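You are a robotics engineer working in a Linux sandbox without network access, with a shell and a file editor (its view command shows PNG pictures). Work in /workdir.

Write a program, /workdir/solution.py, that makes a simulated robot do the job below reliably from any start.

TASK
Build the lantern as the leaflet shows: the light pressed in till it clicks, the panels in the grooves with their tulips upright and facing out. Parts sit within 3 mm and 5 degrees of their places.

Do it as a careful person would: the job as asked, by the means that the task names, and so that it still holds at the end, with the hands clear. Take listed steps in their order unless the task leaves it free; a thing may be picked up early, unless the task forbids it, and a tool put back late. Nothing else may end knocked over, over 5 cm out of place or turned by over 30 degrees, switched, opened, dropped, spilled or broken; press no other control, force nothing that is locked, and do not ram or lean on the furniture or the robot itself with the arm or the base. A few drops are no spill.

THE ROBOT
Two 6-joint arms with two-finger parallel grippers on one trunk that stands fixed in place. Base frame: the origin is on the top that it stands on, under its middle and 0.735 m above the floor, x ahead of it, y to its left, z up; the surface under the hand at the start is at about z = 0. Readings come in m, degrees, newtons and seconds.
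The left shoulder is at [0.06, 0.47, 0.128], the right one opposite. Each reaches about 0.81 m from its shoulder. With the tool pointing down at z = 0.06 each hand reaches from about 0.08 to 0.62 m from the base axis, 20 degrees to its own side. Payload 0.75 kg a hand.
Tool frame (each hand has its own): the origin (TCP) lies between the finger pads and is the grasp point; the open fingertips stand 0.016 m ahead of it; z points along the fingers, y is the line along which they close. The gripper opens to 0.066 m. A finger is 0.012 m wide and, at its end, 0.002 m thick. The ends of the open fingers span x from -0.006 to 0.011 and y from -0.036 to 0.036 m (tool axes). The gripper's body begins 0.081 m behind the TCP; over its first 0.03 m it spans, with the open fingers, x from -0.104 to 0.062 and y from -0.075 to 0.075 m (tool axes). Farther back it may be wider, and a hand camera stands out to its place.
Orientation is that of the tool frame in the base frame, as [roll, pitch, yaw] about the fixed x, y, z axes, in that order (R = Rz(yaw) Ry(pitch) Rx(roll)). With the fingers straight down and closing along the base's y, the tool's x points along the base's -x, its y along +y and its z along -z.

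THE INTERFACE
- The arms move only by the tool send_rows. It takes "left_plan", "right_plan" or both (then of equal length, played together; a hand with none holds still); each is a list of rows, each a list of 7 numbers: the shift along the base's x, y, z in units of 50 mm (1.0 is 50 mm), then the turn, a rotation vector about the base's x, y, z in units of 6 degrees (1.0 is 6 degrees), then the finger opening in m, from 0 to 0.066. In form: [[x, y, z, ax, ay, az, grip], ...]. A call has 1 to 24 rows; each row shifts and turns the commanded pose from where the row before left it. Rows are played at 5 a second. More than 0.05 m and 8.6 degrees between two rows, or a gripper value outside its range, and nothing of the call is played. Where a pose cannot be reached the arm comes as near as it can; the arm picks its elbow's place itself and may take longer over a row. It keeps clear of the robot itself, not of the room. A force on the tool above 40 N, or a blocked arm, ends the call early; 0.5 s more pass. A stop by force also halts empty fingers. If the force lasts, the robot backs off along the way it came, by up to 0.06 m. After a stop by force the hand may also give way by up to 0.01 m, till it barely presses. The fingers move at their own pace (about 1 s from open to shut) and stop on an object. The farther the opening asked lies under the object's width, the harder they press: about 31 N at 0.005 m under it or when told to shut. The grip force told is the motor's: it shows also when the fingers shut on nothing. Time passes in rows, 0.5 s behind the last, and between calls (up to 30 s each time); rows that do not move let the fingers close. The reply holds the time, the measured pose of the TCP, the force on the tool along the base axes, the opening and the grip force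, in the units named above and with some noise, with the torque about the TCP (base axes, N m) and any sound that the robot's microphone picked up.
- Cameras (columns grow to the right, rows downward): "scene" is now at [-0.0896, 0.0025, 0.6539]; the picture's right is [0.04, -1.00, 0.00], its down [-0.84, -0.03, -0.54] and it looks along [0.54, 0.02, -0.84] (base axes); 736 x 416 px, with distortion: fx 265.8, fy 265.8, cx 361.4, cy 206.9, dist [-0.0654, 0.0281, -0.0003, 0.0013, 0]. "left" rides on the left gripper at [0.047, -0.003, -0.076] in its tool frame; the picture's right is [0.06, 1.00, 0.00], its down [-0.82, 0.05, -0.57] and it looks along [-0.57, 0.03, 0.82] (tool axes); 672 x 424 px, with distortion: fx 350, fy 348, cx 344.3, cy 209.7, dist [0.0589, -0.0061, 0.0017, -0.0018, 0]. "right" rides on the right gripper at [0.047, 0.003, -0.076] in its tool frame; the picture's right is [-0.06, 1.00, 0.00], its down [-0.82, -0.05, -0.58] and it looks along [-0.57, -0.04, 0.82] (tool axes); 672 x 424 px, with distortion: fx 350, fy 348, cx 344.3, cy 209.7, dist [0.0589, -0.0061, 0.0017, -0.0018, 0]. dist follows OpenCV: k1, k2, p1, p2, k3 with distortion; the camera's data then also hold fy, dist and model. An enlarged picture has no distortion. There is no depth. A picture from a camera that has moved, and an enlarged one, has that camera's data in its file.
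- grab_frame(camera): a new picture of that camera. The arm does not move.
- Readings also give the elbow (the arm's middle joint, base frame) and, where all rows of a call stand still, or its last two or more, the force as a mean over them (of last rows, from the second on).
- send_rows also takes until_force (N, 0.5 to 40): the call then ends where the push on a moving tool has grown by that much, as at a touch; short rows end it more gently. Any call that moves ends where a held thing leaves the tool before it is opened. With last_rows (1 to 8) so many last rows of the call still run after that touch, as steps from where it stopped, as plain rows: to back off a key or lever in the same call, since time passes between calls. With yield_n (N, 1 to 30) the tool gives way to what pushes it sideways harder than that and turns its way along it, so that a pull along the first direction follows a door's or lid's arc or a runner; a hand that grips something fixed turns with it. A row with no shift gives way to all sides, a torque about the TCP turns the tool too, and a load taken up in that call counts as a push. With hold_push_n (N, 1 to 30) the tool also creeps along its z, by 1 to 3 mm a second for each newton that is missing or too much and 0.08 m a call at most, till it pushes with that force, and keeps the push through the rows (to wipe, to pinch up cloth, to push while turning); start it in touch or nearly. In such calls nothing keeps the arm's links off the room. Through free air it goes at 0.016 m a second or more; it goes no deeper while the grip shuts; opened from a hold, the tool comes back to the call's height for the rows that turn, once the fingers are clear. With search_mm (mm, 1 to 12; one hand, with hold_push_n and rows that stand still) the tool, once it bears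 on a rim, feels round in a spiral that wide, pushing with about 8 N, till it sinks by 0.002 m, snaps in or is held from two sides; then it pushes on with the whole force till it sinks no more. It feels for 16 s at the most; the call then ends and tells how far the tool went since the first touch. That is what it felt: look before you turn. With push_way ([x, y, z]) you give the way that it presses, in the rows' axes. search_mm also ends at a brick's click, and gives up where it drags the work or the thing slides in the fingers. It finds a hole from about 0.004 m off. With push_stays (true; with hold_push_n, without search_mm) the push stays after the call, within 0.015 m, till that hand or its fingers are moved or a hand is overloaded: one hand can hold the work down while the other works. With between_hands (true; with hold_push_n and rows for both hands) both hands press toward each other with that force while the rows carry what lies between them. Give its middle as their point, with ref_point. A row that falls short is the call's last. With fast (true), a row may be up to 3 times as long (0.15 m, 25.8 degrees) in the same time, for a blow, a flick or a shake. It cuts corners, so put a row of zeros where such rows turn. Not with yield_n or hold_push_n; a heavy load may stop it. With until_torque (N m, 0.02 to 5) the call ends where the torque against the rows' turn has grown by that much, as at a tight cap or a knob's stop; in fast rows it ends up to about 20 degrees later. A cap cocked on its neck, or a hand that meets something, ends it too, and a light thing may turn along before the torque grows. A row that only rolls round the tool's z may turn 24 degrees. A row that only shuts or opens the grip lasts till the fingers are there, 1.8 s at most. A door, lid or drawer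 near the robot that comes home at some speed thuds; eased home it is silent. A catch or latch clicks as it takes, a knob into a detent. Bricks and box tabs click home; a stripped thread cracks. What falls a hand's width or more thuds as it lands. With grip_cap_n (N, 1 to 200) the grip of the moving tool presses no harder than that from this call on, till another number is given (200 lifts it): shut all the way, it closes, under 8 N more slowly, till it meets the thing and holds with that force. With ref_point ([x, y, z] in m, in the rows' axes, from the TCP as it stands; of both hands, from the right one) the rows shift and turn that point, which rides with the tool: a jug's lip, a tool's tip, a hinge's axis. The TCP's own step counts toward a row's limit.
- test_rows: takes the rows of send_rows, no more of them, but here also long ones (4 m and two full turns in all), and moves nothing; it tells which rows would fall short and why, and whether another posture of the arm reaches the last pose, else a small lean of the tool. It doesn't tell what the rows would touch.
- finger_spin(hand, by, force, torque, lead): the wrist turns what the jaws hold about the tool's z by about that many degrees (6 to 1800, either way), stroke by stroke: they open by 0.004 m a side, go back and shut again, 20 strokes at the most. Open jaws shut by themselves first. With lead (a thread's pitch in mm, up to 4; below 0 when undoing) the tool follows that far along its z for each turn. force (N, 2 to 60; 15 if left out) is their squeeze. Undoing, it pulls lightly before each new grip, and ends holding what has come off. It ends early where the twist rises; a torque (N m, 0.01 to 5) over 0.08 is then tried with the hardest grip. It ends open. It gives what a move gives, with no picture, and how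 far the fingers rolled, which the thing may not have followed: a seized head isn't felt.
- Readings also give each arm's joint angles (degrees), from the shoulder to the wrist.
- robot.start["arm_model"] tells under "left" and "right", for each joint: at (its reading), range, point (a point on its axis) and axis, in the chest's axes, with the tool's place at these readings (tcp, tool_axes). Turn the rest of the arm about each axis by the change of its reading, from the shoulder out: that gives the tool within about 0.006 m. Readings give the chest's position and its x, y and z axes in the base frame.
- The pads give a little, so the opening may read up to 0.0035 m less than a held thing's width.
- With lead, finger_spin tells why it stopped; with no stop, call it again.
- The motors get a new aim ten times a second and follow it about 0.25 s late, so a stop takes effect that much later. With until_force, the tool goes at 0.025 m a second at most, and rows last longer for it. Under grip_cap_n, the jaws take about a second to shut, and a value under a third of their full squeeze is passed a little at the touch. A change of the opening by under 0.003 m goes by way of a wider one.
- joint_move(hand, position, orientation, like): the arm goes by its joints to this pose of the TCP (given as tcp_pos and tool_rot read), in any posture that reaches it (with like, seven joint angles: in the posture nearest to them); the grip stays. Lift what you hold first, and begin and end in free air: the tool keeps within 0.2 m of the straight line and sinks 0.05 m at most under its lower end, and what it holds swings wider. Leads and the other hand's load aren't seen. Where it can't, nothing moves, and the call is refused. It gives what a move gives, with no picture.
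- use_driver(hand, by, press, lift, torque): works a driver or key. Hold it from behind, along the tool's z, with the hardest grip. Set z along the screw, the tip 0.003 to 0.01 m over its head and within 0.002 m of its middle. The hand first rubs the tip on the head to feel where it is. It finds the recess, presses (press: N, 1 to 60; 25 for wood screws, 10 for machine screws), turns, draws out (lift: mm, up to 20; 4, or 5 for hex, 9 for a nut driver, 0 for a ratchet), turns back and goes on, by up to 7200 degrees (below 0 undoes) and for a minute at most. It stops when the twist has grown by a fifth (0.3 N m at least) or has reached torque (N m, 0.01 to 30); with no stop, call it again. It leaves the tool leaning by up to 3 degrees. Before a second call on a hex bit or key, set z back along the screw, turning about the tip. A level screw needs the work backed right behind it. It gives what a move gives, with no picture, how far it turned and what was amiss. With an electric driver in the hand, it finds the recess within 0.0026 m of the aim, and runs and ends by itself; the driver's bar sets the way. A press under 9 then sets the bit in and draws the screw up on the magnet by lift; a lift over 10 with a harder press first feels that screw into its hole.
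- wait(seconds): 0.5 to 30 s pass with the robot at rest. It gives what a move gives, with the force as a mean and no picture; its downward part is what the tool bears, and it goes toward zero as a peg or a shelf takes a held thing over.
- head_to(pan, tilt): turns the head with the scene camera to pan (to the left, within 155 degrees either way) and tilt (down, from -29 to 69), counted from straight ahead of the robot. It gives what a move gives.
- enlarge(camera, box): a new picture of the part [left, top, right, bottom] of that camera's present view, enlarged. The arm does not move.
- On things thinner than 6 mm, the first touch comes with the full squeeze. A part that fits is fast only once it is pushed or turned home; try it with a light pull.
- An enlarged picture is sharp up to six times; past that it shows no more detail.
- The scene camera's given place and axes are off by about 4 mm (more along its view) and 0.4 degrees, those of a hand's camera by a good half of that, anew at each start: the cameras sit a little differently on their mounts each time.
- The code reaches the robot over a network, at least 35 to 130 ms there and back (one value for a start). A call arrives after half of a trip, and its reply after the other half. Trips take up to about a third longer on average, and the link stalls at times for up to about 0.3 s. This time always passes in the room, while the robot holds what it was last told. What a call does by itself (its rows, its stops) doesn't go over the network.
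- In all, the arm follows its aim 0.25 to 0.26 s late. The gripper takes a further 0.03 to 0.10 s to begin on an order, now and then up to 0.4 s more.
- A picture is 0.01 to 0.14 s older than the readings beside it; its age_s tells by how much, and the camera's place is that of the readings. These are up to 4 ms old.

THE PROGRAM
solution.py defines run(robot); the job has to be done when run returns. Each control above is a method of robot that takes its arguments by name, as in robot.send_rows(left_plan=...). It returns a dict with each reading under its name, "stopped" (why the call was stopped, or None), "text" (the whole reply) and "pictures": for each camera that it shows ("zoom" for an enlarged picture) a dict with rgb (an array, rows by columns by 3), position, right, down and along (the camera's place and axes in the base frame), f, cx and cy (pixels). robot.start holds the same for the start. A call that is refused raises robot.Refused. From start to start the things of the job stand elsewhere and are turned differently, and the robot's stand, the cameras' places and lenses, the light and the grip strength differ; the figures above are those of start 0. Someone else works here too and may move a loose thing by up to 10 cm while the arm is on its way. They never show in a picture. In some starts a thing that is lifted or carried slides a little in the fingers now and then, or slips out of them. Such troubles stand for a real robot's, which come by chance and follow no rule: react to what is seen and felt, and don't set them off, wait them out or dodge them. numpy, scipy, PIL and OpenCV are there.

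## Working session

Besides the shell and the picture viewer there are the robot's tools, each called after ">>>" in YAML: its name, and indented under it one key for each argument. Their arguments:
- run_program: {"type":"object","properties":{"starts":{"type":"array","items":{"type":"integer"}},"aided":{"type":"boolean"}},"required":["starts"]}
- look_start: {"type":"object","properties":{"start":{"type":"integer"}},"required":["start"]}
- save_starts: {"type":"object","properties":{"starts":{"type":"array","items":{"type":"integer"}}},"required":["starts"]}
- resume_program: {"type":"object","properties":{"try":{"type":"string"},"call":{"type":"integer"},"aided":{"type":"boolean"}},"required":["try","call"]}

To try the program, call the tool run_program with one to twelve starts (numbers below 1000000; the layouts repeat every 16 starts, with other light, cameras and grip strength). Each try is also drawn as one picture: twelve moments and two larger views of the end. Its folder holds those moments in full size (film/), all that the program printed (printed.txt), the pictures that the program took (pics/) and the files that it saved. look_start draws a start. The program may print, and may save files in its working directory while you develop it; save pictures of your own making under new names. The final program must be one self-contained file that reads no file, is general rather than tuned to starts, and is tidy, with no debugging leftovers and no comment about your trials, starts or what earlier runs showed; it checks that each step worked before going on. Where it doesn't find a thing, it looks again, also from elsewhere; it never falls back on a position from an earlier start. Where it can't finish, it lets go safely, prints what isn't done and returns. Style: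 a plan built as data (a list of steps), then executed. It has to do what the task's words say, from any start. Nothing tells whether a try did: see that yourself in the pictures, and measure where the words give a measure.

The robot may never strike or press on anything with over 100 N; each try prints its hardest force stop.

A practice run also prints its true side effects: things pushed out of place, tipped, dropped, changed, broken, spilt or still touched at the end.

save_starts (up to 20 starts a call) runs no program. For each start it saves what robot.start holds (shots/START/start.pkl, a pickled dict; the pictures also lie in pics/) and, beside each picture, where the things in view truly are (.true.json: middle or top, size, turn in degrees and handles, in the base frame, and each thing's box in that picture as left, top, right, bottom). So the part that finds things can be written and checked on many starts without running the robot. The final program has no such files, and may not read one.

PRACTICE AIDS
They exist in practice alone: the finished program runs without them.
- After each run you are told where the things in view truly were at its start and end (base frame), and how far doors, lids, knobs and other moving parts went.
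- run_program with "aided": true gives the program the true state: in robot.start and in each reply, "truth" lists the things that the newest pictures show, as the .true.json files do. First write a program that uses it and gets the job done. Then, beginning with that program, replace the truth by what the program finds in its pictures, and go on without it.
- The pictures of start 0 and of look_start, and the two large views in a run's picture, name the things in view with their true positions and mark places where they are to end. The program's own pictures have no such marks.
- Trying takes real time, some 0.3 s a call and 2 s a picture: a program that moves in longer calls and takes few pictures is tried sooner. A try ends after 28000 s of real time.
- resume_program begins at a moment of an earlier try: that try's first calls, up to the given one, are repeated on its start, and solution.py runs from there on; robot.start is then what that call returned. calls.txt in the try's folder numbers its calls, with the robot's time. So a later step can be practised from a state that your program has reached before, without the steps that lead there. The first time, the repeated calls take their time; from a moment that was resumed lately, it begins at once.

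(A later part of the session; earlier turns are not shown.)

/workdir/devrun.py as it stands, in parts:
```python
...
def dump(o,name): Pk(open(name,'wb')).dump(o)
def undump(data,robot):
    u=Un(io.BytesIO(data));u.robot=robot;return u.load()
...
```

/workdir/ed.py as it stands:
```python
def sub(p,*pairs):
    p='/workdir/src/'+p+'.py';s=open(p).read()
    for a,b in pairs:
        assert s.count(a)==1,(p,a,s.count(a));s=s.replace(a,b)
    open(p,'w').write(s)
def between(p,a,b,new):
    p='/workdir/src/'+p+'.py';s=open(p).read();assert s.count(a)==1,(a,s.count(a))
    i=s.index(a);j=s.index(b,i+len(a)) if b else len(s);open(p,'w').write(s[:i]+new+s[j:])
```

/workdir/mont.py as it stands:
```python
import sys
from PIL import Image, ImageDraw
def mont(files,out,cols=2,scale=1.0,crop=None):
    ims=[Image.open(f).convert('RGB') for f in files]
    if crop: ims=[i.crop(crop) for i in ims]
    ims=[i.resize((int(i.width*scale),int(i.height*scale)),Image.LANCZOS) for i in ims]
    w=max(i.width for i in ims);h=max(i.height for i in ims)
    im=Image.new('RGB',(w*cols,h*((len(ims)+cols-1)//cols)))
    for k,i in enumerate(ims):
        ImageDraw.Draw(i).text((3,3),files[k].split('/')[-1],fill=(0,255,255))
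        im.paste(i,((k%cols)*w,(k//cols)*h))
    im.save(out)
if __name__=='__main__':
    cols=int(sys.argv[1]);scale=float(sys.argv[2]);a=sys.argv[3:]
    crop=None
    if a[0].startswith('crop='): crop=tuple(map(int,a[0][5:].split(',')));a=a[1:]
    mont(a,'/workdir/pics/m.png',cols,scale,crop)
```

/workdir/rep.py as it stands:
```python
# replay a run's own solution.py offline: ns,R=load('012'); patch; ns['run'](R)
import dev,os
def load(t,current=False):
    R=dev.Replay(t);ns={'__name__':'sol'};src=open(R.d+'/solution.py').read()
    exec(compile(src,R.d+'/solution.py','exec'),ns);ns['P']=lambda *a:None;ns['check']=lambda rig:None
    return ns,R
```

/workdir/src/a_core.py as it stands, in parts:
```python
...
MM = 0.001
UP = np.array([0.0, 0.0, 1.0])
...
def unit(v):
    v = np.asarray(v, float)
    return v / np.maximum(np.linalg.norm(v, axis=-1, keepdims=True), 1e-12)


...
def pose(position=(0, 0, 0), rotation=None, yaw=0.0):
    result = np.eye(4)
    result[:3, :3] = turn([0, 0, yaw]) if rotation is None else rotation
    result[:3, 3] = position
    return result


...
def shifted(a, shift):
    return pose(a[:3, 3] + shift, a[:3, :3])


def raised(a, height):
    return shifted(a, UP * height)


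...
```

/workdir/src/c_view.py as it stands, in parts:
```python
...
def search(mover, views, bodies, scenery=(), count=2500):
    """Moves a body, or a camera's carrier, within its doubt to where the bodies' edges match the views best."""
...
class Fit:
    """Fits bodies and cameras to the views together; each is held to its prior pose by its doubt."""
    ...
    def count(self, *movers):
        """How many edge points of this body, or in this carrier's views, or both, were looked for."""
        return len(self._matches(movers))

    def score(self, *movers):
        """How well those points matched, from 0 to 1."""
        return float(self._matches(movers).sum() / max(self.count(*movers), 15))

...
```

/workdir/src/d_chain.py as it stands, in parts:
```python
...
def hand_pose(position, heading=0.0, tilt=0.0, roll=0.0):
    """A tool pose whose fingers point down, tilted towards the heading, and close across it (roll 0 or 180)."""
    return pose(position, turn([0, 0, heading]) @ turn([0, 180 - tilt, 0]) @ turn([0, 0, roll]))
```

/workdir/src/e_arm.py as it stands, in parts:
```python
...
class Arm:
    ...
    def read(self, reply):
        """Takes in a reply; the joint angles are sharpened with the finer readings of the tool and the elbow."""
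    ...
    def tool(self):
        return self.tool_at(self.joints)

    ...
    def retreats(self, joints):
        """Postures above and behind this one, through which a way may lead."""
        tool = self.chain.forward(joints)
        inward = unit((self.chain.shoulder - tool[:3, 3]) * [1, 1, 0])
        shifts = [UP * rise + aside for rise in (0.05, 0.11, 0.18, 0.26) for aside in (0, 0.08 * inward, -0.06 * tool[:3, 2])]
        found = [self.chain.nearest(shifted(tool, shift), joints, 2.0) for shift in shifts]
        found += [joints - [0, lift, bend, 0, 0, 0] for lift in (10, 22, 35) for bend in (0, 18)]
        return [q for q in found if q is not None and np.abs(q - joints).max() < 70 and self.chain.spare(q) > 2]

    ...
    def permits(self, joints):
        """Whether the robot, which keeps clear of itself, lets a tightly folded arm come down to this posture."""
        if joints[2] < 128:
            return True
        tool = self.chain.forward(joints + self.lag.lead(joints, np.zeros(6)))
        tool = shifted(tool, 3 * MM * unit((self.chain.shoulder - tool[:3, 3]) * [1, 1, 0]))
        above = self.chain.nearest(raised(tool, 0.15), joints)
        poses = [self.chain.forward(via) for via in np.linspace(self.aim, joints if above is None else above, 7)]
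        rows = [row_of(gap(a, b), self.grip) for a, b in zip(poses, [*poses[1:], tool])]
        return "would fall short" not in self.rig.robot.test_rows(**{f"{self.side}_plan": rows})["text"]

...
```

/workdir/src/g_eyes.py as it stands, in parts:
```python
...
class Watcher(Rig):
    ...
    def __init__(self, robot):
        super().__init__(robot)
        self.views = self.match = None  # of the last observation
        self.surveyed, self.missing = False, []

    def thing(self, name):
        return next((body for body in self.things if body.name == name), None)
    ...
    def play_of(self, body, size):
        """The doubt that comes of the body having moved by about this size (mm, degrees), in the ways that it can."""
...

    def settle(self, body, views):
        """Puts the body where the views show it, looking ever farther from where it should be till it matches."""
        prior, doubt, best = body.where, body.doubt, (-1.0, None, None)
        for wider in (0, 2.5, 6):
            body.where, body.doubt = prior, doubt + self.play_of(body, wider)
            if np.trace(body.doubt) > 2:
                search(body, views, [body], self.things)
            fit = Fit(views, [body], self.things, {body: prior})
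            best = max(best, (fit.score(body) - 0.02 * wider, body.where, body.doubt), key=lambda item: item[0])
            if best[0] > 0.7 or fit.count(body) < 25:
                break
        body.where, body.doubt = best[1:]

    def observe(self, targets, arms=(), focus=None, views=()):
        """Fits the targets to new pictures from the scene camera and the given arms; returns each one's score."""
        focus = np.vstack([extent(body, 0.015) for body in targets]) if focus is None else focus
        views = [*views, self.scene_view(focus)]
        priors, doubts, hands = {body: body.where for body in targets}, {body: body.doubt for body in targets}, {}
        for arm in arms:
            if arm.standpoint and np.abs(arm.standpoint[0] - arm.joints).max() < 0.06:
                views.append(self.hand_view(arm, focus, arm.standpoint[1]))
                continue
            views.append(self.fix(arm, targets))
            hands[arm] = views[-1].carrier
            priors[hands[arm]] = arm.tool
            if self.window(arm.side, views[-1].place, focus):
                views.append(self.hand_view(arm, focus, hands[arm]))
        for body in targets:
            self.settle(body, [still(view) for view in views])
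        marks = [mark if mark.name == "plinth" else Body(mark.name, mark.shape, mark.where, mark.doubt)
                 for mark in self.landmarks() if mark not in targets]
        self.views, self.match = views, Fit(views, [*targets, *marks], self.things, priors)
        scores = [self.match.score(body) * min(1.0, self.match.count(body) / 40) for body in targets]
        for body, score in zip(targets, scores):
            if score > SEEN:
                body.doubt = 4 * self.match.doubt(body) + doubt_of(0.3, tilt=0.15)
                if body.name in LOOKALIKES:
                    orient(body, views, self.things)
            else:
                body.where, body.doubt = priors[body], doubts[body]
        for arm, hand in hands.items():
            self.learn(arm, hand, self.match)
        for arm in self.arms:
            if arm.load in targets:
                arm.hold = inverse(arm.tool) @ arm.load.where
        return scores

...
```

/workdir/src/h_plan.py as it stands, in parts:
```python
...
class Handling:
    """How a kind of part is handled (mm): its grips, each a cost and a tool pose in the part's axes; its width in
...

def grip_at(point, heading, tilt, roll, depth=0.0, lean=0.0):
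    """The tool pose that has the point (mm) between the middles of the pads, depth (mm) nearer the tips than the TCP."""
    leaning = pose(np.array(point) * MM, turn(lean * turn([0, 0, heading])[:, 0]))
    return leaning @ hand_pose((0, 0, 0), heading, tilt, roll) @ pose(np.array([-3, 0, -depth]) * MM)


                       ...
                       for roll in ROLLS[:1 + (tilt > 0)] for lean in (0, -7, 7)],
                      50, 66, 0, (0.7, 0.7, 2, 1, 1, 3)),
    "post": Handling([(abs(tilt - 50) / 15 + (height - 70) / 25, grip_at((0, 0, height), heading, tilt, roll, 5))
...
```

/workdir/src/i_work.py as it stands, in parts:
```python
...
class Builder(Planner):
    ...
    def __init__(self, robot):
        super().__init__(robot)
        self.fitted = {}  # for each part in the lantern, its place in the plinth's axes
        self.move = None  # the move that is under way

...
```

```bash
cd /workdir && python3 - <<'E'
from ed import *
sub('e_arm',('''        shifts = [UP * rise + aside for rise in (0.05, 0.11, 0.18, 0.26) for aside in (0, 0.08 * inward, -0.06 * tool[:3, 2])]
''','''        shifts = [UP * rise + aside for rise in (0.05, 0.11, 0.18, 0.26)
                  for aside in (0, 0.08 * inward, -0.4 * rise * inward, -0.06 * tool[:3, 2])]
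'''),('''for lift in (10, 22, 35) for bend in (0, 18)]''','''for lift, bend in ((0, 15), (0, 35), (12, 0), (12, 20), (28, 0), (28, 20))]'''))
between('h_plan','''def grip_at(''','''                      50, 66, 0,''','''def grip_at(point, heading, tilt, roll, depth=0.0, aside=0.0):
    """The tool pose that has the point (mm) between the middles of the pads, depth (mm) nearer the tips than the
    TCP and aside (mm) nearer one finger."""
    return hand_pose(np.array(point) * MM, heading, tilt, roll) @ pose(np.array([-3, aside, -depth]) * MM)


ROUND, QUARTERS, ROLLS = range(0, 360, 15), (0, 90, 180, 270), (0, 180)
HANDLING = {
    "light": Handling([(tilt / 15 + abs(aside) / 3, grip_at((0, 0, 13), heading, tilt, roll, 12, aside))
                       for heading in range(0, 360, 5) for tilt in (0, 7, 12, 17, 23, 31, 42)
                       for roll in ROLLS[:1 + (tilt > 0)] for aside in (0, -3.5, 3.5)],
''')
sub('e_arm',('''tool = shifted(tool, 3 * MM * unit(''','''tool = shifted(tool, 2 * MM * unit('''))
# slide search
between('g_eyes','''    def settle(self''','''    def observe(self''','''    def settle(self, body, views):
        """Puts the body where the views show it, looking ever farther from where it should be till it matches."""
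        prior, doubt, best = body.where, body.doubt, (-1.0, None, None, None)
        rounds = [[(0, 0)]] if body in self.fitted else [[(0, 0)], [(0, 2.5)], [(0, 6)]]
        if any(arm.load is body for arm in self.arms):
            rounds[1] += [(drop, 2.0) for drop in (5, 9, 13, 17, 22, 28)]
        for guesses in rounds:
            for drop, wider in guesses:
                body.where = guess = raised(prior, -drop * MM)
                body.doubt = doubt + self.play_of(body, wider)
                if np.trace(body.doubt) > 2:
                    search(body, views, [body], self.things)
                fit = Fit(views, [body], self.things, {body: guess})
                best = max(best, (fit.score(body) - 0.02 * wider, guess, body.where, body.doubt), key=lambda item: item[0])
            if best[0] > 0.74 or fit.count(body) < 25:
                break
        _, guess, body.where, body.doubt = best
        return guess

''')
sub('g_eyes',('''        priors, doubts, hands = {body: body.where for body in targets}, {body: body.doubt for body in targets}, {}
''','''        before, priors, hands = {body: (body.where, body.doubt) for body in targets}, {}, {}
'''),('''            self.settle(body, [still''','''            priors[body] = self.settle(body, [still'''),
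('''body.where, body.doubt = priors[body], doubts[body]''','''body.where, body.doubt = before[body]'''),
('''        """Puts the body where the views show it, looking ever farther from where it should be till it matches."""''',
'''        """Puts the body where the views show it, looking ever farther from where it should be till it matches;
        a held part may also have slid down. Returns the guess that led there."""'''),
('''        self.surveyed, self.missing = False, []
''','''        self.surveyed, self.missing = False, []
        self.fitted = {}  # for each part in the lantern, its place in the plinth's axes
'''))
sub('i_work',('''        self.fitted = {}  # for each part in the lantern, its place in the plinth's axes
''',''))
E
cat > t24.py <<'E'
# replay old run up to an observation, then apply the new observe to it
import rep,sys,dev,numpy as np,io,time
def at(t,n,fn):
    ns,R=rep.load(t);ob=ns['Watcher'].observe
    k=max(x for x in [int(f.split('_')[-1][:-4]) for f in dev.glob.glob(R.d+'/state_*')] if x<n)
    first=n
    while 'right_tcp_pos' not in R.L[first][2]: first-=1
    def observe(s,targets,*a,**kw):
        if R.n>=first and targets[0].name!='plinth':
            f=io.BytesIO();ns['Pk'](f).dump((s,targets,a,kw));fn(*dev.undump(f.getvalue(),R));raise SystemExit
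        return ob(s,targets,*a,**kw)
    ns['Watcher'].observe=observe;R.n=k;ns['STATE']=dev.base64.b64encode(dev.zlib.compress(open(f'{R.d}/state_{k}.pkl','rb').read()))
    try: ns['run'](R)
    except SystemExit as e: print(e)
if __name__=='__main__':
    for a in sys.argv[1:]:
        t,n=a.split(':');at(t,int(n),lambda s,targets,a,kw:s.observe(targets,*a,**kw))
E
python3 t24.py 025_start64:232 025_start64:322 023_start58:187 023_start58:537 025_start67:278 | grep . | cut -c1-150; python3 mont.py 2 0.5 runs/025_start64/o322.jpg runs/025_start81/o542.jpg
```

```text
  obs 232 post 0.89 [-17.8  -0.5 -14.8  -0.3  19.1   0.4] l[-0.1 -0.1 -0.  -0.1  0.   0. ] 2.6s
  obs 322 panel 0.79 [-3.8 -2.2 -1.5 -1.   1.9  2.1] post 0.79 [-0.  -0.  -0.1  0.  -0.   0.2] post 0.92 [-0.1 -0.1  0.   0.  -0.1 -0.1] r[ 0.2 -0.4 -
  obs 537 lid 0.85 [ 0.2  0.2 -5.3 -0.4 -0.2 -2.3] frame 0.90 [ 0.1 -0.  -0.2 -0.  -0.1  0.1] r[ 0.2  0.2  0.  -0.   0.  -0. ] l[-0.1 -0.2  0.1  0.  -
  obs 278 panel 0.80 [ 2.9 -1.  -3.8 -0.2 -1.5 -0.2] post 0.84 [ 0.1 -0.  -0.1  0.  -0.1 -0.2] post 0.94 [ 0.1  0.1 -0.1 -0.1  0.  -0.2] r[-1.  -0.4  
```

View /workdir/pics/m.png

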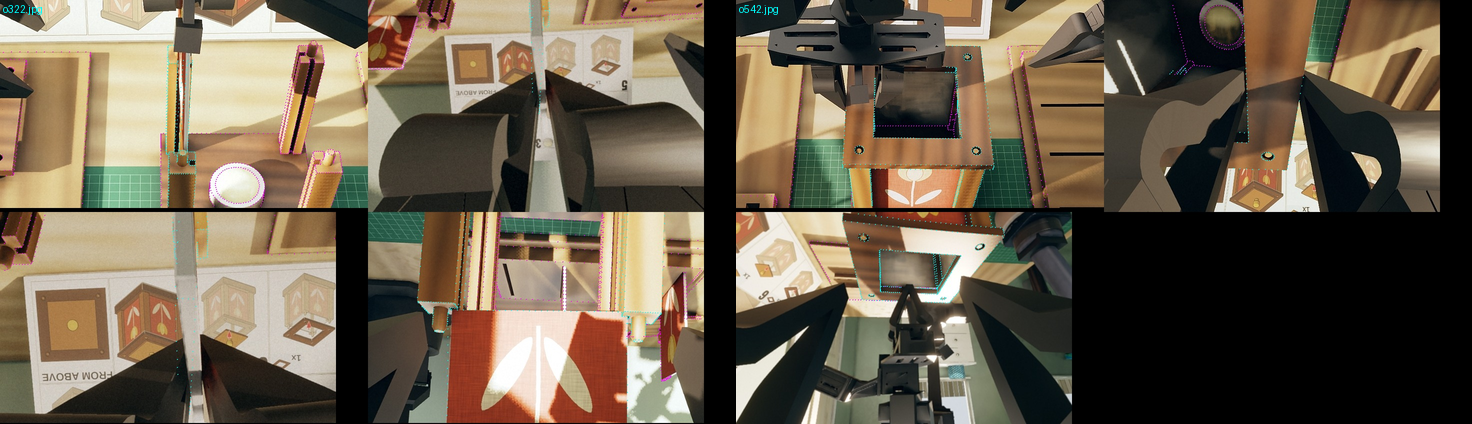

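```bash
cd /workdir && ls && wc -l src/*.py && cat build.sh res.sh s.sh o.sh && cat e1.py
```

```text
big.py
build.sh
dev.py
devrun.py
e1.py
e2.py
ed.py
mont.py
o.sh
o1.txt
o2.txt
old
pics
plot.py
rep.py
res.sh
runs
s.sh
shots
solution.py
src
start0
state_tmp.py
synth.py
t1.py
t10.py
t11.py
t12.py
t13.py
t14.py
t15.py
t16.py
t17.py
t18.py
t19.py
t2.py
t20.py
t21.py
t22.py
t23.py
t24.py
t3.py
t4.py
t5.py
t6.py
t7.py
t8.py
t9.py
    86 src/a_core.py
   221 src/b_shapes.py
   320 src/c_view.py
    66 src/d_chain.py
   271 src/e_arm.py
   161 src/f_rig.py
   425 src/g_eyes.py
   143 src/h_plan.py
   308 src/i_work.py
    42 src/y_main.py
  2043 total
#!/bin/bash
cd /workdir; cat src/[a-y]_*.py devrun.py "$@" > solution.py; python3 -c "import ast;ast.parse(open('solution.py').read())"
#!/bin/bash
# res.sh try call extra.py
cd /workdir; python3 - "$1" "$2" > state_tmp.py <<'PY'
import sys,zlib,base64,glob
d=sorted(glob.glob(f'/workdir/runs/{sys.argv[1]}*'))[0]
print('STATE=%r\nCALL=%s'%(base64.b64encode(zlib.compress(open(f'{d}/state_{sys.argv[2]}.pkl','rb').read())),sys.argv[2]))
PY
shift; shift; ./build.sh state_tmp.py "$@"
#!/bin/bash
for d in /workdir/runs/$1*; do b=$(basename $d); echo "== $b stabs $(grep -c stab $d/out.txt) last: $(grep STEP $d/out.txt | tail -1)"; /workdir/o.sh $b | grep -E "^(TROUBLE|GIVE|ALL|[A-Za-z]*Error)" | cut -c1-170; done
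#!/bin/bash
d=/workdir/runs/$1; [ -d $d ] || d=$(ls -d /workdir/runs/${1}* | head -1); sed 's/  */ /g; s/ [lr]\[.*//; s/\[ /[/g' $d/out.txt | cut -c1-200
def run(robot):
    if 'STATE' in globals(): rig=resumed(robot)
    else: rig=Builder(wrapped(robot));rig.k=0
    rec=Builder.recover
    def recover(s): check(s);rec(s)
    Builder.recover=recover
    try:
        if globals().get('RECOVER'): rig.recover()
        for step in plan()[rig.k:globals().get('LAST')]:
            P('STEP',step[0])
            if not carry_out(rig,*step): P('GIVE UP');rig.give_up();return
            rig.k+=1;check(rig)
        P('ALL DONE')
    except Exception: P(traceback.format_exc()[-700:])
```

```bash
cd /workdir && cat src/a_core.py src/b_shapes.py src/c_view.py
```

```text
import contextlib
import copy
import functools
import heapq
import itertools

import cv2
import numpy as np
from scipy.sparse.csgraph import dijkstra
from scipy.spatial.transform import Rotation

MM = 0.001
UP = np.array([0.0, 0.0, 1.0])


# ---------------------------------------------------------------- geometry
def unit(v):
    v = np.asarray(v, float)
    return v / np.maximum(np.linalg.norm(v, axis=-1, keepdims=True), 1e-12)


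def norm(v):
    return float(np.linalg.norm(v))


def wrap(angle, period=360.0):
    return (angle + period / 2) % period - period / 2


def turn(vector):
    """Rotation matrix of a rotation vector in degrees."""
    return cv2.Rodrigues(np.radians(np.asarray(vector, float)))[0]


def turn_of(matrix):
    """Rotation vector, in degrees, of a rotation matrix."""
    return Rotation.from_matrix(matrix[:3, :3]).as_rotvec(degrees=True)


def pose(position=(0, 0, 0), rotation=None, yaw=0.0):
    result = np.eye(4)
    result[:3, :3] = turn([0, 0, yaw]) if rotation is None else rotation
    result[:3, 3] = position
    return result


def inverse(a):
    return pose(-a[:3, :3].T @ a[:3, 3], a[:3, :3].T)


def apply(a, points):
    return np.asarray(points, float) @ a[:3, :3].T + a[:3, 3]


def shifted(a, shift):
    return pose(a[:3, 3] + shift, a[:3, :3])


def raised(a, height):
    return shifted(a, UP * height)


def nudged(a, step):
    """The pose shifted by step[:3] (mm) and turned about its own origin by step[3:] (degrees)."""
    return pose(a[:3, 3] + np.asarray(step[:3]) * MM, turn(step[3:]) @ a[:3, :3])


def gap(a, b):
    """The step that nudges pose a into pose b."""
    return np.r_[(b[:3, 3] - a[:3, 3]) / MM, turn_of(b[:3, :3] @ a[:3, :3].T)]


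def yaw_of(a):
    return float(np.degrees(np.arctan2(a[1, 0] - a[0, 1], a[0, 0] + a[1, 1])))


def tilt_of(a):
    return float(np.degrees(np.arccos(np.clip(a[2, 2], -1, 1))))


def doubt_of(shift, height=None, tilt=0.0, yaw=None):
    """The covariance of a pose from its standard deviations (mm, degrees)."""
    sigmas = [shift, shift, shift if height is None else height, tilt, tilt, tilt if yaw is None else yaw]
    return np.diag(np.maximum(sigmas, 1e-3) ** 2)


# ---------------------------------------------------------------- the kit
class Shape:
    """A rigid thing as its edges (straight, or round about z) and the boxes that fill it; given in mm."""

    def __init__(self):
        self.lines, self.rings, self.barrels, self.solids = [], [], [], np.zeros((0, 2, 3))
        self.see_through = False  # whether the boxes are too rough to hide the shape's own edges

    def line(self, a, b):
        self.lines.append(np.array([a, b], float) * MM)

    def outline(self, corners, z):
        for a, b in zip(corners, corners[1:] + corners[:1]):
            self.line((*a, z), (*b, z))

    def prism(self, corners, low, high):
        self.outline(corners, low)
        self.outline(corners, high)
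        for corner in corners:
            self.line((*corner, low), (*corner, high))

    def solid(self, a, b):
        self.solids = np.vstack([self.solids, [np.sort(np.array([a, b], float), axis=0) * MM]])

    def box(self, low, high):
        self.prism([(low[0], low[1]), (high[0], low[1]), (high[0], high[1]), (low[0], high[1])], low[2], high[2])
        self.solid(low, high)

    def ring(self, z, radius, x=0.0, y=0.0):
        self.rings.append(np.array([x, y, z, radius], float) * MM)

    def barrel(self, low, high, radius, x=0.0, y=0.0):
        self.barrels.append(np.array([x, y, low, high, radius], float) * MM)
        for angle in np.radians([12, 28, 45, 62, 78]):
            a, b = radius * np.cos(angle), radius * np.sin(angle)
            self.solid((x - a, y - b, low), (x + a, y + b, high))

    def corners(self):
        return np.array(list(itertools.product(*zip(self.solids[:, 0].min(0), self.solids[:, 1].max(0)))))

    def skin(self):
        """Points all over the surface."""
        points, step = [], 0.014
        for low, high in self.solids:
            ticks = [np.linspace(a, b, int(np.ceil((b - a) / step)) + 1) for a, b in zip(low, high)]
            grid = np.stack(np.meshgrid(*ticks), -1).reshape(-1, 3)
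            points.append(grid[((grid == low) | (grid == high)).any(1)])
        return np.vstack(points)

    def edge_points(self, eye, step):
        """Points along the edges as seen from eye (in the shape's axes), their directions and edge numbers."""
        lines = list(self.lines)
        for x, y, low, high, radius in self.barrels:
            away = eye[:2] - (x, y)
            spread = np.arccos(min(1.0, radius / max(norm(away), 1e-6)))
            for angle in np.arctan2(away[1], away[0]) + np.array([-spread, spread]):
                foot = (x + radius * np.cos(angle), y + radius * np.sin(angle))
                lines.append(np.array([(*foot, low), (*foot, high)]))
        lines = np.array(lines).reshape(-1, 2, 3)
        spans = lines[:, 1] - lines[:, 0]
        counts = np.clip(np.linalg.norm(spans, axis=1) / step + 0.6, 0, 30).astype(int)
        numbers = [np.repeat(np.arange(len(lines)), counts)]
        shares = (np.arange(counts.sum()) - (np.cumsum(counts) - counts)[numbers[0]] + 0.5) / counts[numbers[0]]
        points, ways = [lines[numbers[0], 0] + spans[numbers[0]] * shares[:, None]], [unit(spans)[numbers[0]]]
        for k, (x, y, z, radius) in enumerate(self.rings):
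            quarter = int(np.clip(np.pi * radius / 2 / step, 1, 14))
            angles = np.linspace(0, 2 * np.pi, 4 * quarter, endpoint=False)
            points.append(np.c_[x + radius * np.cos(angles), y + radius * np.sin(angles), z + 0 * angles])
            ways.append(np.c_[-np.sin(angles), np.cos(angles), 0 * angles])
            numbers.append(len(lines) + 4 * k + np.arange(4 * quarter) // quarter)
        return np.vstack(points), np.vstack(ways), np.concatenate(numbers)


def square(half, x=0.0, y=0.0):
    return [(x - half, y - half), (x + half, y - half), (x + half, y + half), (x - half, y + half)]


PLINTH_TOP, BOARD_TOP, RACK_TOP, RAIL_TOP = 28, 9, 25, 21  # heights over the table
CORNER = 55  # of the posts from the lantern's middle, along either side
LIGHT_HEIGHT, CATCH_DEPTH, RECESS_DEPTH = 28, 2.5, 7.5
TENON, POST, PEG = 15, 130, 13
PANEL_HALF, PANEL_HEIGHT, FRAME_THICK, WINDOW = 49, 128, 9, 42
LID_PLUG, LID_THICK, KNOB = 7, 4, 24
RACK_POSTS = [(-105, y) for y in (-96, -32, 32, 96)]  # on their boards
RACK_PANELS = [(x, 60) for x in (-105, -35, 35, 105)]


def plinth_shape():
    """Origin in the middle of the top."""
    shape = Shape()
    shape.box((-70, -70, 3 - PLINTH_TOP), (70, 70, 0))
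    shape.ring(0, 25.5)
    for x, y in square(CORNER):
        shape.outline(square(7.25, x, y), 0)
    return shape


def light_shape():
    """Origin in the middle of the underside."""
    shape = Shape()
    shape.barrel(0, 21, 25)
    for z, radius in ((0, 25), (21, 25), (21, 20)):
        shape.ring(z, radius)
    shape.solid((-10, -10, 0), (10, 10, 25))
    return shape


def post_shape():
    """Origin in the middle of the shoulder; the grooves face +x and +y."""
    shape = Shape()
    side, floor = 2.1, 5.4
    shape.prism([(-10, -10), (10, -10), (10, -side), (floor, -side), (floor, side), (10, side), (10, 10),
                 (side, 10), (side, floor), (-side, floor), (-side, 10), (-10, 10)], 0, POST)
    shape.lines = [line for line in shape.lines if line[:, 2].min() > 0 or np.abs(line[:, :2]).max(1).min() > 9 * MM]
    for a, b in (((-10, -10), (10, -side)), ((-10, -10), (-side, 10)), ((-10, -10), (floor, floor)),
                 ((side, side), (10, 10))):
        shape.solid((*a, 0), (*b, POST))
    shape.box((-7, -7, 1.2 - TENON), (7, 7, 1))
    shape.barrel(POST, POST + PEG - 3, 3.9)
    shape.ring(POST + PEG, 2.5)
    shape.solid((-1.8, -1.8, POST), (1.8, 1.8, POST + PEG))
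    return shape


def panel_shape():
    """Origin in the middle of the lower edge; the tulip faces -x."""
    shape = Shape()
    shape.box((-1.5, -PANEL_HALF, 0), (1.5, PANEL_HALF, PANEL_HEIGHT))
    return shape


def frame_shape():
    """Origin in the middle of the underside."""
    shape = Shape()
    shape.prism(square(70), 0, FRAME_THICK)
    shape.prism(square(WINDOW), 0, FRAME_THICK)
    for x, y in square(CORNER):
        shape.ring(FRAME_THICK, 4.3, x, y)
    for side in (-1, 1):
        shape.solid((-70, side * WINDOW, 0), (70, side * 70, FRAME_THICK))
        shape.solid((side * WINDOW, -70, 0), (side * 70, 70, FRAME_THICK))
    return shape


def lid_shape():
    """Origin in the middle of the plate's underside."""
    shape = Shape()
    shape.box((-48, -48, 0), (48, 48, LID_THICK))
    shape.solid((-41, -41, -LID_PLUG), (41, 41, 1))
    shape.barrel(LID_THICK, LID_THICK + 10, 6.7)
    shape.barrel(LID_THICK + 10, LID_THICK + KNOB - 0.6, 10.6)
    for z, radius in ((0, 6.7), (10, 10.6), (KNOB - 0.5, 10.3)):
        shape.ring(LID_THICK + z, radius)
    return shape


def post_board_shape(loaded=False):
    """Origin in the middle of the underside; loaded, with the posts in their rack."""
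    shape = Shape()
    shape.box((-145, -135, 0), (145, 135, BOARD_TOP))
    shape.box((-122, -120, BOARD_TOP), (-88, 120, RACK_TOP))
    for y in (-29.5, 29.5):
        shape.solid((-30, y - 5, BOARD_TOP), (120, y + 5, RAIL_TOP))
    for x, y in RACK_POSTS if loaded else ():
        shape.box((x - 10, y - 10, RACK_TOP), (x + 10, y + 10, RACK_TOP + POST))
        shape.barrel(RACK_TOP + POST, RACK_TOP + POST + PEG - 3, 3.9, x, y)
    return shape


def panel_board_shape(loaded=False):
    """Origin in the middle of the underside; loaded, with the panels in their rack."""
    shape = Shape()
    shape.box((-145, -135, 0), (145, 135, BOARD_TOP))
    shape.box((-123, -1, BOARD_TOP), (123, 121, RACK_TOP))
    for x, y in RACK_PANELS if loaded else ():
        shape.box((x + 1.5, y - PANEL_HALF, RACK_TOP), (x + 4.5, y + PANEL_HALF, BOARD_TOP + PANEL_HEIGHT))
    return shape


def leaflet_shape():
    """Origin in the middle of the lower edge; it leans back towards +x."""
    shape = Shape()
    corners = [(0, -210, 2), (0, 210, 2), (183, 210, 264), (183, -210, 264)]
    for a, b in zip(corners, corners[1:] + corners[:1]):
        shape.line(a, b)
    for k in range(8):
        shape.solid((23 * k + 10, -210, 0), (193, 210, 33 * k + 30))
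    shape.see_through = True
    return shape


@functools.lru_cache(32)
def hand_shape(opening):
    """The gripper in its tool frame."""
    shape = Shape()
    half = opening / 2 / MM
    for side, front in itertools.product((-1, 1), (16, 6, -4, -14, -24, -34)):
        back = 26 - front
        shape.solid((-2 - 0.34 * back, side * (half + 0.08 * (16 - front)), front),
                    (8.2 + 0.24 * back, side * (half + 2 + 0.42 * back), front - 10 if front > -34 else -70))
    shape.solid((-24, -76, -70), (24, 76, -100))
    shape.solid((-36, -25, -100), (22, 25, -140))
    shape.solid((-106, -17, -92), (-58, 17, -140))
    shape.solid((-99, -24, -92), (-65, 24, -140))
    shape.solid((-58, -12, -110), (-36, 12, -140))
    shape.solid((24, -11, -80), (64, 11, -97))
    return shape


def fingertip_shape(opening):
    """The edges of the fingers that their own camera sees, in the tool frame."""
    shape = Shape()
    half = opening / 2 / MM
    for side in (-1, 1):
        shape.line((8.2, side * half, 16), (-1.8, side * half, 16))
        shape.line((-1.8, side * half, 16), (-17.3, side * (half + 4.1), -30))
        shape.line((8.2, side * (half + 1.8), 16), (15.4, side * (half + 17.2), -20))
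    return shape


# ---------------------------------------------------------------- pictures
class Body:
    """Something with a pose in the room (where) and that pose's covariance (doubt; mm, degrees)."""

    def __init__(self, name, shape=None, where=None, doubt=None):
        self.name, self.shape, self.where = name, shape, where
        self.doubt = doubt_of(0) if doubt is None else doubt
        self.evidence = 0.0  # for each of the ways round that it may be


class View:
    """A picture, taken by a camera that sits at `mount` on the body `carrier`."""
    BINS = 12

    def __init__(self, picture, carrier=None, mount=None, blockers=()):
        self.rgb = np.ascontiguousarray(picture["rgb"])
        self.size = np.array(self.rgb.shape[1::-1])
        axes = np.column_stack([picture[key] for key in ("right", "down", "along")])
        self.told = pose(picture["position"], Rotation.from_matrix(axes).as_matrix())
        self.carrier = carrier or Body("camera", where=self.told)
        self.mount = np.eye(4) if mount is None else mount
        self.blockers = list(blockers)
        self.focal = np.array([picture["f"], picture.get("fy", picture["f"])], float)
        self.centre = np.array([picture["cx"], picture["cy"]], float)
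        self.dist = np.array(picture.get("dist", np.zeros(5)), float)
        self.smooth = cv2.GaussianBlur(self.rgb.astype(np.float32), (0, 0), 0.8)
        self._edges = {}

    @property
    def place(self):
        """The camera's pose: x to the picture's right, y down, z along the view."""
        return self.carrier.where @ self.mount

    def pixels_of(self, local):
        depth = np.maximum(local[..., 2], 1e-3)
        x, y = np.clip(local[..., 0] / depth, -2.5, 2.5), np.clip(local[..., 1] / depth, -2.5, 2.5)
        if self.dist.any():
            k1, k2, p1, p2, k3 = self.dist.tolist()
            r = x * x + y * y
            scale = 1 + r * (k1 + r * (k2 + r * k3)) + 2 * (p1 * y + p2 * x)
            x, y = x * scale + p2 * r, y * scale + p1 * r
        return np.stack([x, y], -1) * self.focal + self.centre

    def project(self, points):
        return self.pixels_of(apply(inverse(self.place), points))

    def on_level(self, pixels, z):
        """Where the rays of these pixels meet the level z."""
        flat = ((np.asarray(pixels, float) - self.centre) / self.focal).reshape(-1, 1, 2)
        flat = cv2.undistortPoints(flat, np.eye(3), self.dist).reshape(-1, 2)
        ways = np.c_[flat, np.ones(len(flat))] @ self.place[:3, :3].T
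        return self.place[:3, 3] + ways * (z - self.place[2, 3]) / np.minimum(ways[:, 2:], -1e-3)

    def shows(self, points, bodies=(), margin=3):
        """Which of the points lie in the picture and behind none of the bodies, nor behind the robot."""
        local = apply(inverse(self.place), points)
        pixels = self.pixels_of(local)
        keep = (local[:, 2] > 0.01) & ((pixels >= margin) & (pixels < self.size - 1 - margin)).all(1)
        for body in (*bodies, *self.blockers):
            keep[keep] = ~hidden(points[keep], self.place[:3, 3], body)
        return keep

    def colours(self, pixels):
        grid = np.asarray(pixels, np.float32).reshape(len(pixels), -1, 2)
        values = cv2.remap(self.smooth, grid, None, cv2.INTER_LINEAR, borderMode=cv2.BORDER_REPLICATE)
        return values.reshape(np.shape(pixels)[:-1] + (3,))

    def edge_maps(self, slack):
        """For each direction of an edge's normal, how clearly such an edge lies within slack pixels (0 to 255)."""
        if not self._edges:
            gx = cv2.Sobel(tone(self.smooth), cv2.CV_32F, 1, 0, scale=0.125)
            gy = cv2.Sobel(tone(self.smooth), cv2.CV_32F, 0, 1, scale=0.125)
            xx, xy, yy = (cv2.GaussianBlur(product.sum(2), (0, 0), 0.8) for product in (gx * gx, gx * gy, gy * gy))
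            strength, angle = np.sqrt(np.hypot(xx - yy, 2 * xy)), 0.5 * np.arctan2(2 * xy, xx - yy)
            clear = strength ** 2 / (strength ** 2 + max(0.018, 3 * float(np.median(strength))) ** 2)
            clear *= np.clip(2 * (1.1 - cv2.blur(strength, (9, 9)) / (strength + 1e-4)), 0, 1)
            offs = (np.square(wrap(angle - k * np.pi / self.BINS, np.pi) / 0.3) for k in range(self.BINS))
            self._edges[0] = np.array([(255 * clear / (1 + off * off * off)).astype(np.uint8) for off in offs])
        if slack not in self._edges:
            disc = cv2.getStructuringElement(cv2.MORPH_ELLIPSE, (2 * slack + 1,) * 2)
            self._edges[slack] = np.array([cv2.GaussianBlur(cv2.dilate(layer, disc), (0, 0), 0.4 + 0.5 * slack)
                                           for layer in self._edges[0]])
        return self._edges[slack]


def tone(rgb):
    """Log brightness and two log colour ratios, in which an edge looks alike in sun and shade."""
    return np.log(rgb + 25) @ np.array([[1 / 3, 1.5, 0.5], [1 / 3, -1.5, 0.5], [1 / 3, 0, -1]], np.float32)


def hidden(points, eye, body):
    """Which of the points the body hides from the eye."""
    if not len(body.shape.solids) or not len(points):
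        return np.zeros(len(points), bool)
    back = inverse(body.where)
    start = apply(back, points)[:, None]
    way = apply(back, eye) - start
    way[np.abs(way) < 1e-9] = 1e-9
    a, b = (body.shape.solids[:, 0] + 5e-5 - start) / way, (body.shape.solids[:, 1] - 5e-5 - start) / way
    enter, leave = np.minimum(a, b).max(2), np.maximum(a, b).min(2)
    return ((enter < leave) & (leave > 0) & (leave < 1)).any(1)


# ---------------------------------------------------------------- matching shapes to pictures
class Trace:
    """The points on a body's edges that a view should show."""

    def __init__(self, view, body, scenery=(), spacing=6.0, margin=3):
        eye = view.place[:3, 3]
        middle = apply(body.where, body.shape.corners().mean(0)) if len(body.shape.solids) else body.where[:3, 3]
        points, ways, numbers = body.shape.edge_points(apply(inverse(body.where), eye),
                                                       spacing * norm(middle - eye) / view.focal[0])
        world = apply(body.where, points)
        sight = unit(world - eye)
        keep = np.linalg.norm(np.cross(sight, ways @ body.where[:3, :3].T), axis=1) > 0.1
        if not body.shape.see_through:
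            keep &= ~hidden(world, eye, body)
        keep[keep] = view.shows((world - 2 * MM * sight)[keep], [other for other in scenery if other.shape is not body.shape], margin)
        self.view, self.body = view, body
        self.points, self.ways, self.numbers = points[keep], ways[keep], numbers[keep]

    def __len__(self):
        return len(self.points)

    def pixels(self, shift=0.0):
        return self.view.project(apply(self.body.where, self.points) + shift)

    def normals(self):
        along = unit(self.pixels(1e-4 * self.ways @ self.body.where[:3, :3].T) - self.pixels())
        return np.c_[-along[:, 1], along[:, 0]]

    def sweep(self, reach, slack):
        """The match for every shift in the picture of up to reach pixels."""
        maps = self.view.edge_maps(slack)
        size = 2 * reach + 1
        total = np.zeros((size, size), np.float32)
        for (u, v), k in zip(np.round(self.pixels()).astype(int) - reach, direction_bins(self.normals())):
            left, top = max(0, -u), max(0, -v)
            right, bottom = min(size, self.view.size[0] - u), min(size, self.view.size[1] - v)
            if left < right and top < bottom:
                total[top:bottom, left:right] += maps[k, v + top:v + bottom, u + left:u + right]
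        return total / 255 / max(len(self), 20)

    def feel(self, reach):
        """Looks across the edge at each point for edges in the picture, up to reach pixels away."""
        self.origin, self.normal = self.pixels(), self.normals()
        along = np.c_[self.normal[:, 1], -self.normal[:, 0]]
        offsets = np.arange(-reach - 2, reach + 3, dtype=float)
        base = self.origin[:, None] + self.normal[:, None] * offsets[None, :, None]
        profile = sum(self.view.colours(base + side * along[:, None]) for side in (-2.2, -0.7, 0.7, 2.2)) / 4
        slope = np.linalg.norm(profile[:, 2:] - profile[:, :-2], axis=2)
        contrast = np.linalg.norm(tone(profile[:, 3:-1]) - tone(profile[:, 1:-3]), axis=2) / 2
        before, here, after = slope[:, :-2], slope[:, 1:-1], slope[:, 2:]
        peak = (here > before) & (here >= after)
        self.offsets = offsets[2:-2] + np.where(peak, 0.5 * (after - before) / (2 * here - before - after + 1e-9), 0)
        self.glare = profile[:, reach:reach + 5].min((1, 2)) > 232
        self.clear = np.where(peak, contrast ** 2 / (contrast ** 2 + 0.02 ** 2), 0)
        self.gain = np.column_stack([((self.pixels(shift) - self.origin) * self.normal).sum(1) / 0.01
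                                     for shift in 0.01 * MM * np.eye(3)])

    def slopes(self, about):
        """How far each point moves across its edge (pixels) for a step of the body about the given point."""
        lever = (apply(self.body.where, self.points) - about) / MM
        return np.c_[self.gain, np.cross(lever, self.gain) * np.radians(1)]

    def residuals(self, sigma):
        """For each point: how far the likeliest edge lies from it (pixels), and how much that counts."""
        off = self.offsets - ((self.pixels() - self.origin) * self.normal).sum(1)[:, None]
        likely = self.clear * np.exp(-0.5 * (off / sigma) ** 2)
        best = np.arange(len(off)), likely.argmax(1)
        return off[best], likely[best]


def direction_bins(normals):
    return np.round(np.arctan2(normals[..., 1], normals[..., 0]) / np.pi * View.BINS).astype(int) % View.BINS


def search(mover, views, bodies, scenery=(), count=2500):
    """Moves a body, or a camera's carrier, within its doubt to where the bodies' edges match the views best."""
    traces = [Trace(view, body, scenery, spacing=9.0) for view in views for body in bodies]
    thinning = sum(map(len, traces)) // 260 + 1
    about, groups = mover.where[:3, 3], []
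    for view in views:
        own = [trace for trace in traces if trace.view is view and len(trace)]
        if own:
            points = np.vstack([apply(trace.body.where, trace.points) for trace in own])[::thinning]
            ways = np.vstack([trace.ways @ trace.body.where[:3, :3].T for trace in own])[::thinning]
            groups.append((view, (np.vstack([points, points + MM * ways]) - about).astype(np.float32)))
    if not groups:
        return 0.0

    def match(steps, slack):
        total, blur = 0.0, 0.0
        for view, points in groups:
            turns, shifts = Rotation.from_rotvec(steps[:, 3:], degrees=True).as_matrix(), steps[:, None, :3] * MM
            turns, shifts = (turns, -shifts @ turns) if view.carrier is mover else (turns.transpose(0, 2, 1), shifts)
            axes = view.place[:3, :3]
            local = points @ (turns @ axes).astype(np.float32) + ((shifts + about - view.place[:3, 3]) @ axes).astype(np.float32)
            pixels, ahead = np.split(view.pixels_of(local), 2, axis=1)
            bins = (direction_bins(ahead - pixels) + View.BINS // 2) % View.BINS
            inside = np.clip(pixels, 0, view.size - 1)
            u, v = np.round(inside).astype(int).transpose(2, 0, 1)
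            total = total + np.where((inside == pixels).all(2), view.edge_maps(slack)[bins, v, u] / 255, 0.15).sum(1)
            blur = max(blur, float(np.median(pixels[:200].std(0))))
        return total / sum(len(points) // 2 for _, points in groups), blur

    random, root = np.random.default_rng(0), np.linalg.cholesky(mover.doubt).T
    steps = random.normal(size=(count, 6)) @ root * 1.2
    blur = match(steps[:200], 0)[1]
    slack = int(np.clip(blur / 5, 1, 5))
    steps = steps[:int(np.clip(blur * 150, 300, count))]
    while True:
        scores = np.concatenate([match(steps[first:first + 600], slack)[0] for first in range(0, len(steps), 600)])
        order = np.argsort(0.002 * (np.linalg.solve(root.T, steps.T) ** 2).sum(0) - scores)
        if slack == 1 and len(steps) == 600:
            break
        best = steps[order[:24]]
        steps = np.vstack([best, np.repeat(best, 24, 0) + random.normal(size=(576, 6)) @ root * min(0.5, slack / blur)])
        slack = max(1, slack * 2 // 3)
    mover.where = nudged(mover.where, steps[order[0]])
    return float(scores[order[0]])


class Fit:
    """Fits bodies and cameras to the views together; each is held to its prior pose by its doubt."""

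    def __init__(self, views, bodies, scenery=(), priors=None, sigmas=(3.0, 1.8, 1.2, 0.9)):
        self.movers = list(dict.fromkeys([view.carrier for view in views] + list(bodies)))
        self.slot = {mover: slice(6 * k, 6 * k + 6) for k, mover in enumerate(self.movers)}
        self.priors = {mover: (priors or {}).get(mover, mover.where) for mover in self.movers}
        for count, sigma in enumerate(sigmas):
            if count % 2 == 0:
                traces = [Trace(view, body, scenery) for view in views for body in bodies]
                self.traces = [trace for trace in traces if len(trace) > 2]
            for trace in self.traces:
                trace.feel(int(2.5 * sigma) + 1)
            for _ in range(3):
                self._improve(sigma)
        self.matches = [(trace, trace.residuals(1.5)[1][~trace.glare]) for trace in self.traces]

    def _improve(self, sigma):
        size = 6 * len(self.movers)
        information, push = np.zeros((size, size)), np.zeros(size)
        for mover, slot in self.slot.items():
            information[slot, slot] = np.linalg.inv(mover.doubt)
            push[slot] = information[slot, slot] @ gap(mover.where, self.priors[mover])
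        for trace in self.traces:
            body, carrier = trace.body, trace.view.carrier
            off, weight = trace.residuals(sigma)
            weight = weight / sigma ** 2 / np.sqrt(np.bincount(trace.numbers)[trace.numbers])
            slope = np.c_[trace.slopes(body.where[:3, 3]), -trace.slopes(carrier.where[:3, 3])]
            both = np.r_[self.slot[body], self.slot[carrier]]
            information[np.ix_(both, both)] += slope.T @ (slope * weight[:, None])
            push[both] += slope.T @ (off * weight)
        self.covariance = np.linalg.inv(information)
        step = self.covariance @ push
        for mover, slot in self.slot.items():
            mover.where = nudged(mover.where, step[slot])

    def _matches(self, movers):
        return np.concatenate([[]] + [match for trace, match in self.matches
                                      if all(mover in (trace.body, trace.view.carrier) for mover in movers)])

    def count(self, *movers):
        """How many edge points of this body, or in this carrier's views, or both, were looked for."""
        return len(self._matches(movers))

    def score(self, *movers):
        """How well those points matched, from 0 to 1."""
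        return float(self._matches(movers).sum() / max(self.count(*movers), 15))

    def doubt(self, mover):
        return self.covariance[self.slot[mover], self.slot[mover]]


def candidates(view, shape, z, yaws, scenery=(), allowed=None, most=5, reach=60):
    """The likeliest poses, anywhere in the view, of a shape that stands upright with its origin at the level z."""
    found, body = [], Body("candidate", shape)
    centres = np.array(list(itertools.product(*[np.linspace(reach, side - reach, int(np.ceil(side / 2 / reach)))
                                                for side in view.size])))
    for centre, spot in zip(centres, view.on_level(centres, z)):
        if allowed and not allowed(spot, reach * norm(spot - view.place[:3, 3]) / view.focal[0]):
            continue
        for yaw in yaws:
            body.where = pose(spot, yaw=yaw)
            scores = Trace(view, body, scenery, spacing=10.0, margin=-reach).sweep(reach, 2)
            shift = np.array(np.unravel_index(scores.argmax(), scores.shape)[::-1]) - reach
            found.append((scores.max(), pose(view.on_level([centre + shift], z)[0], yaw=yaw)))
    kept = []
    for _, where in sorted(found, key=lambda item: -item[0]):
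        fresh = all(norm(where[:3, 3] - other[:3, 3]) > 0.015 for other in kept)
        if fresh and len(kept) < most and (not allowed or allowed(where[:3, 3], 0.0)):
            kept.append(where)
    return kept


def paleness(tones):
    return 0.5 * tones[..., 0] - np.hypot(tones[..., 1], tones[..., 2] - 0.05)


def brassiness(tones):
    return tones[..., 2] - np.abs(tones[..., 1] - 0.1)


def spots(view, z, radius, colour, scenery=(), most=4):
    """The places on the level z where a patch of this radius stands out most in the given colour."""
    step = 2.5 * MM
    grid = np.stack(np.meshgrid(np.arange(0.02, 0.8, step), np.arange(-0.78, 0.78, step), [z]), -1)[:, :, 0]
    image = colour(tone(view.colours(view.project(grid))))
    size = radius / step
    inner = cv2.GaussianBlur(image, (0, 0), 0.45 * size)
    rim = [np.roll(inner, np.round(1.9 * size * np.array([np.cos(a), np.sin(a)])).astype(int), (0, 1))
           for a in np.radians(np.arange(0, 360, 30))]
    contrast = inner - np.sort(rim, axis=0)[-6:].mean(0)
    peaks = (contrast == cv2.dilate(contrast, np.ones((int(2 * size) | 1,) * 2))) & (contrast > 0.04)
    places, strengths = grid[peaks], contrast[peaks]
    shown = view.shows(places, scenery, margin=6)
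    order = np.argsort(-strengths[shown])[:most]
    return list(zip(places[shown][order], strengths[shown][order]))
```

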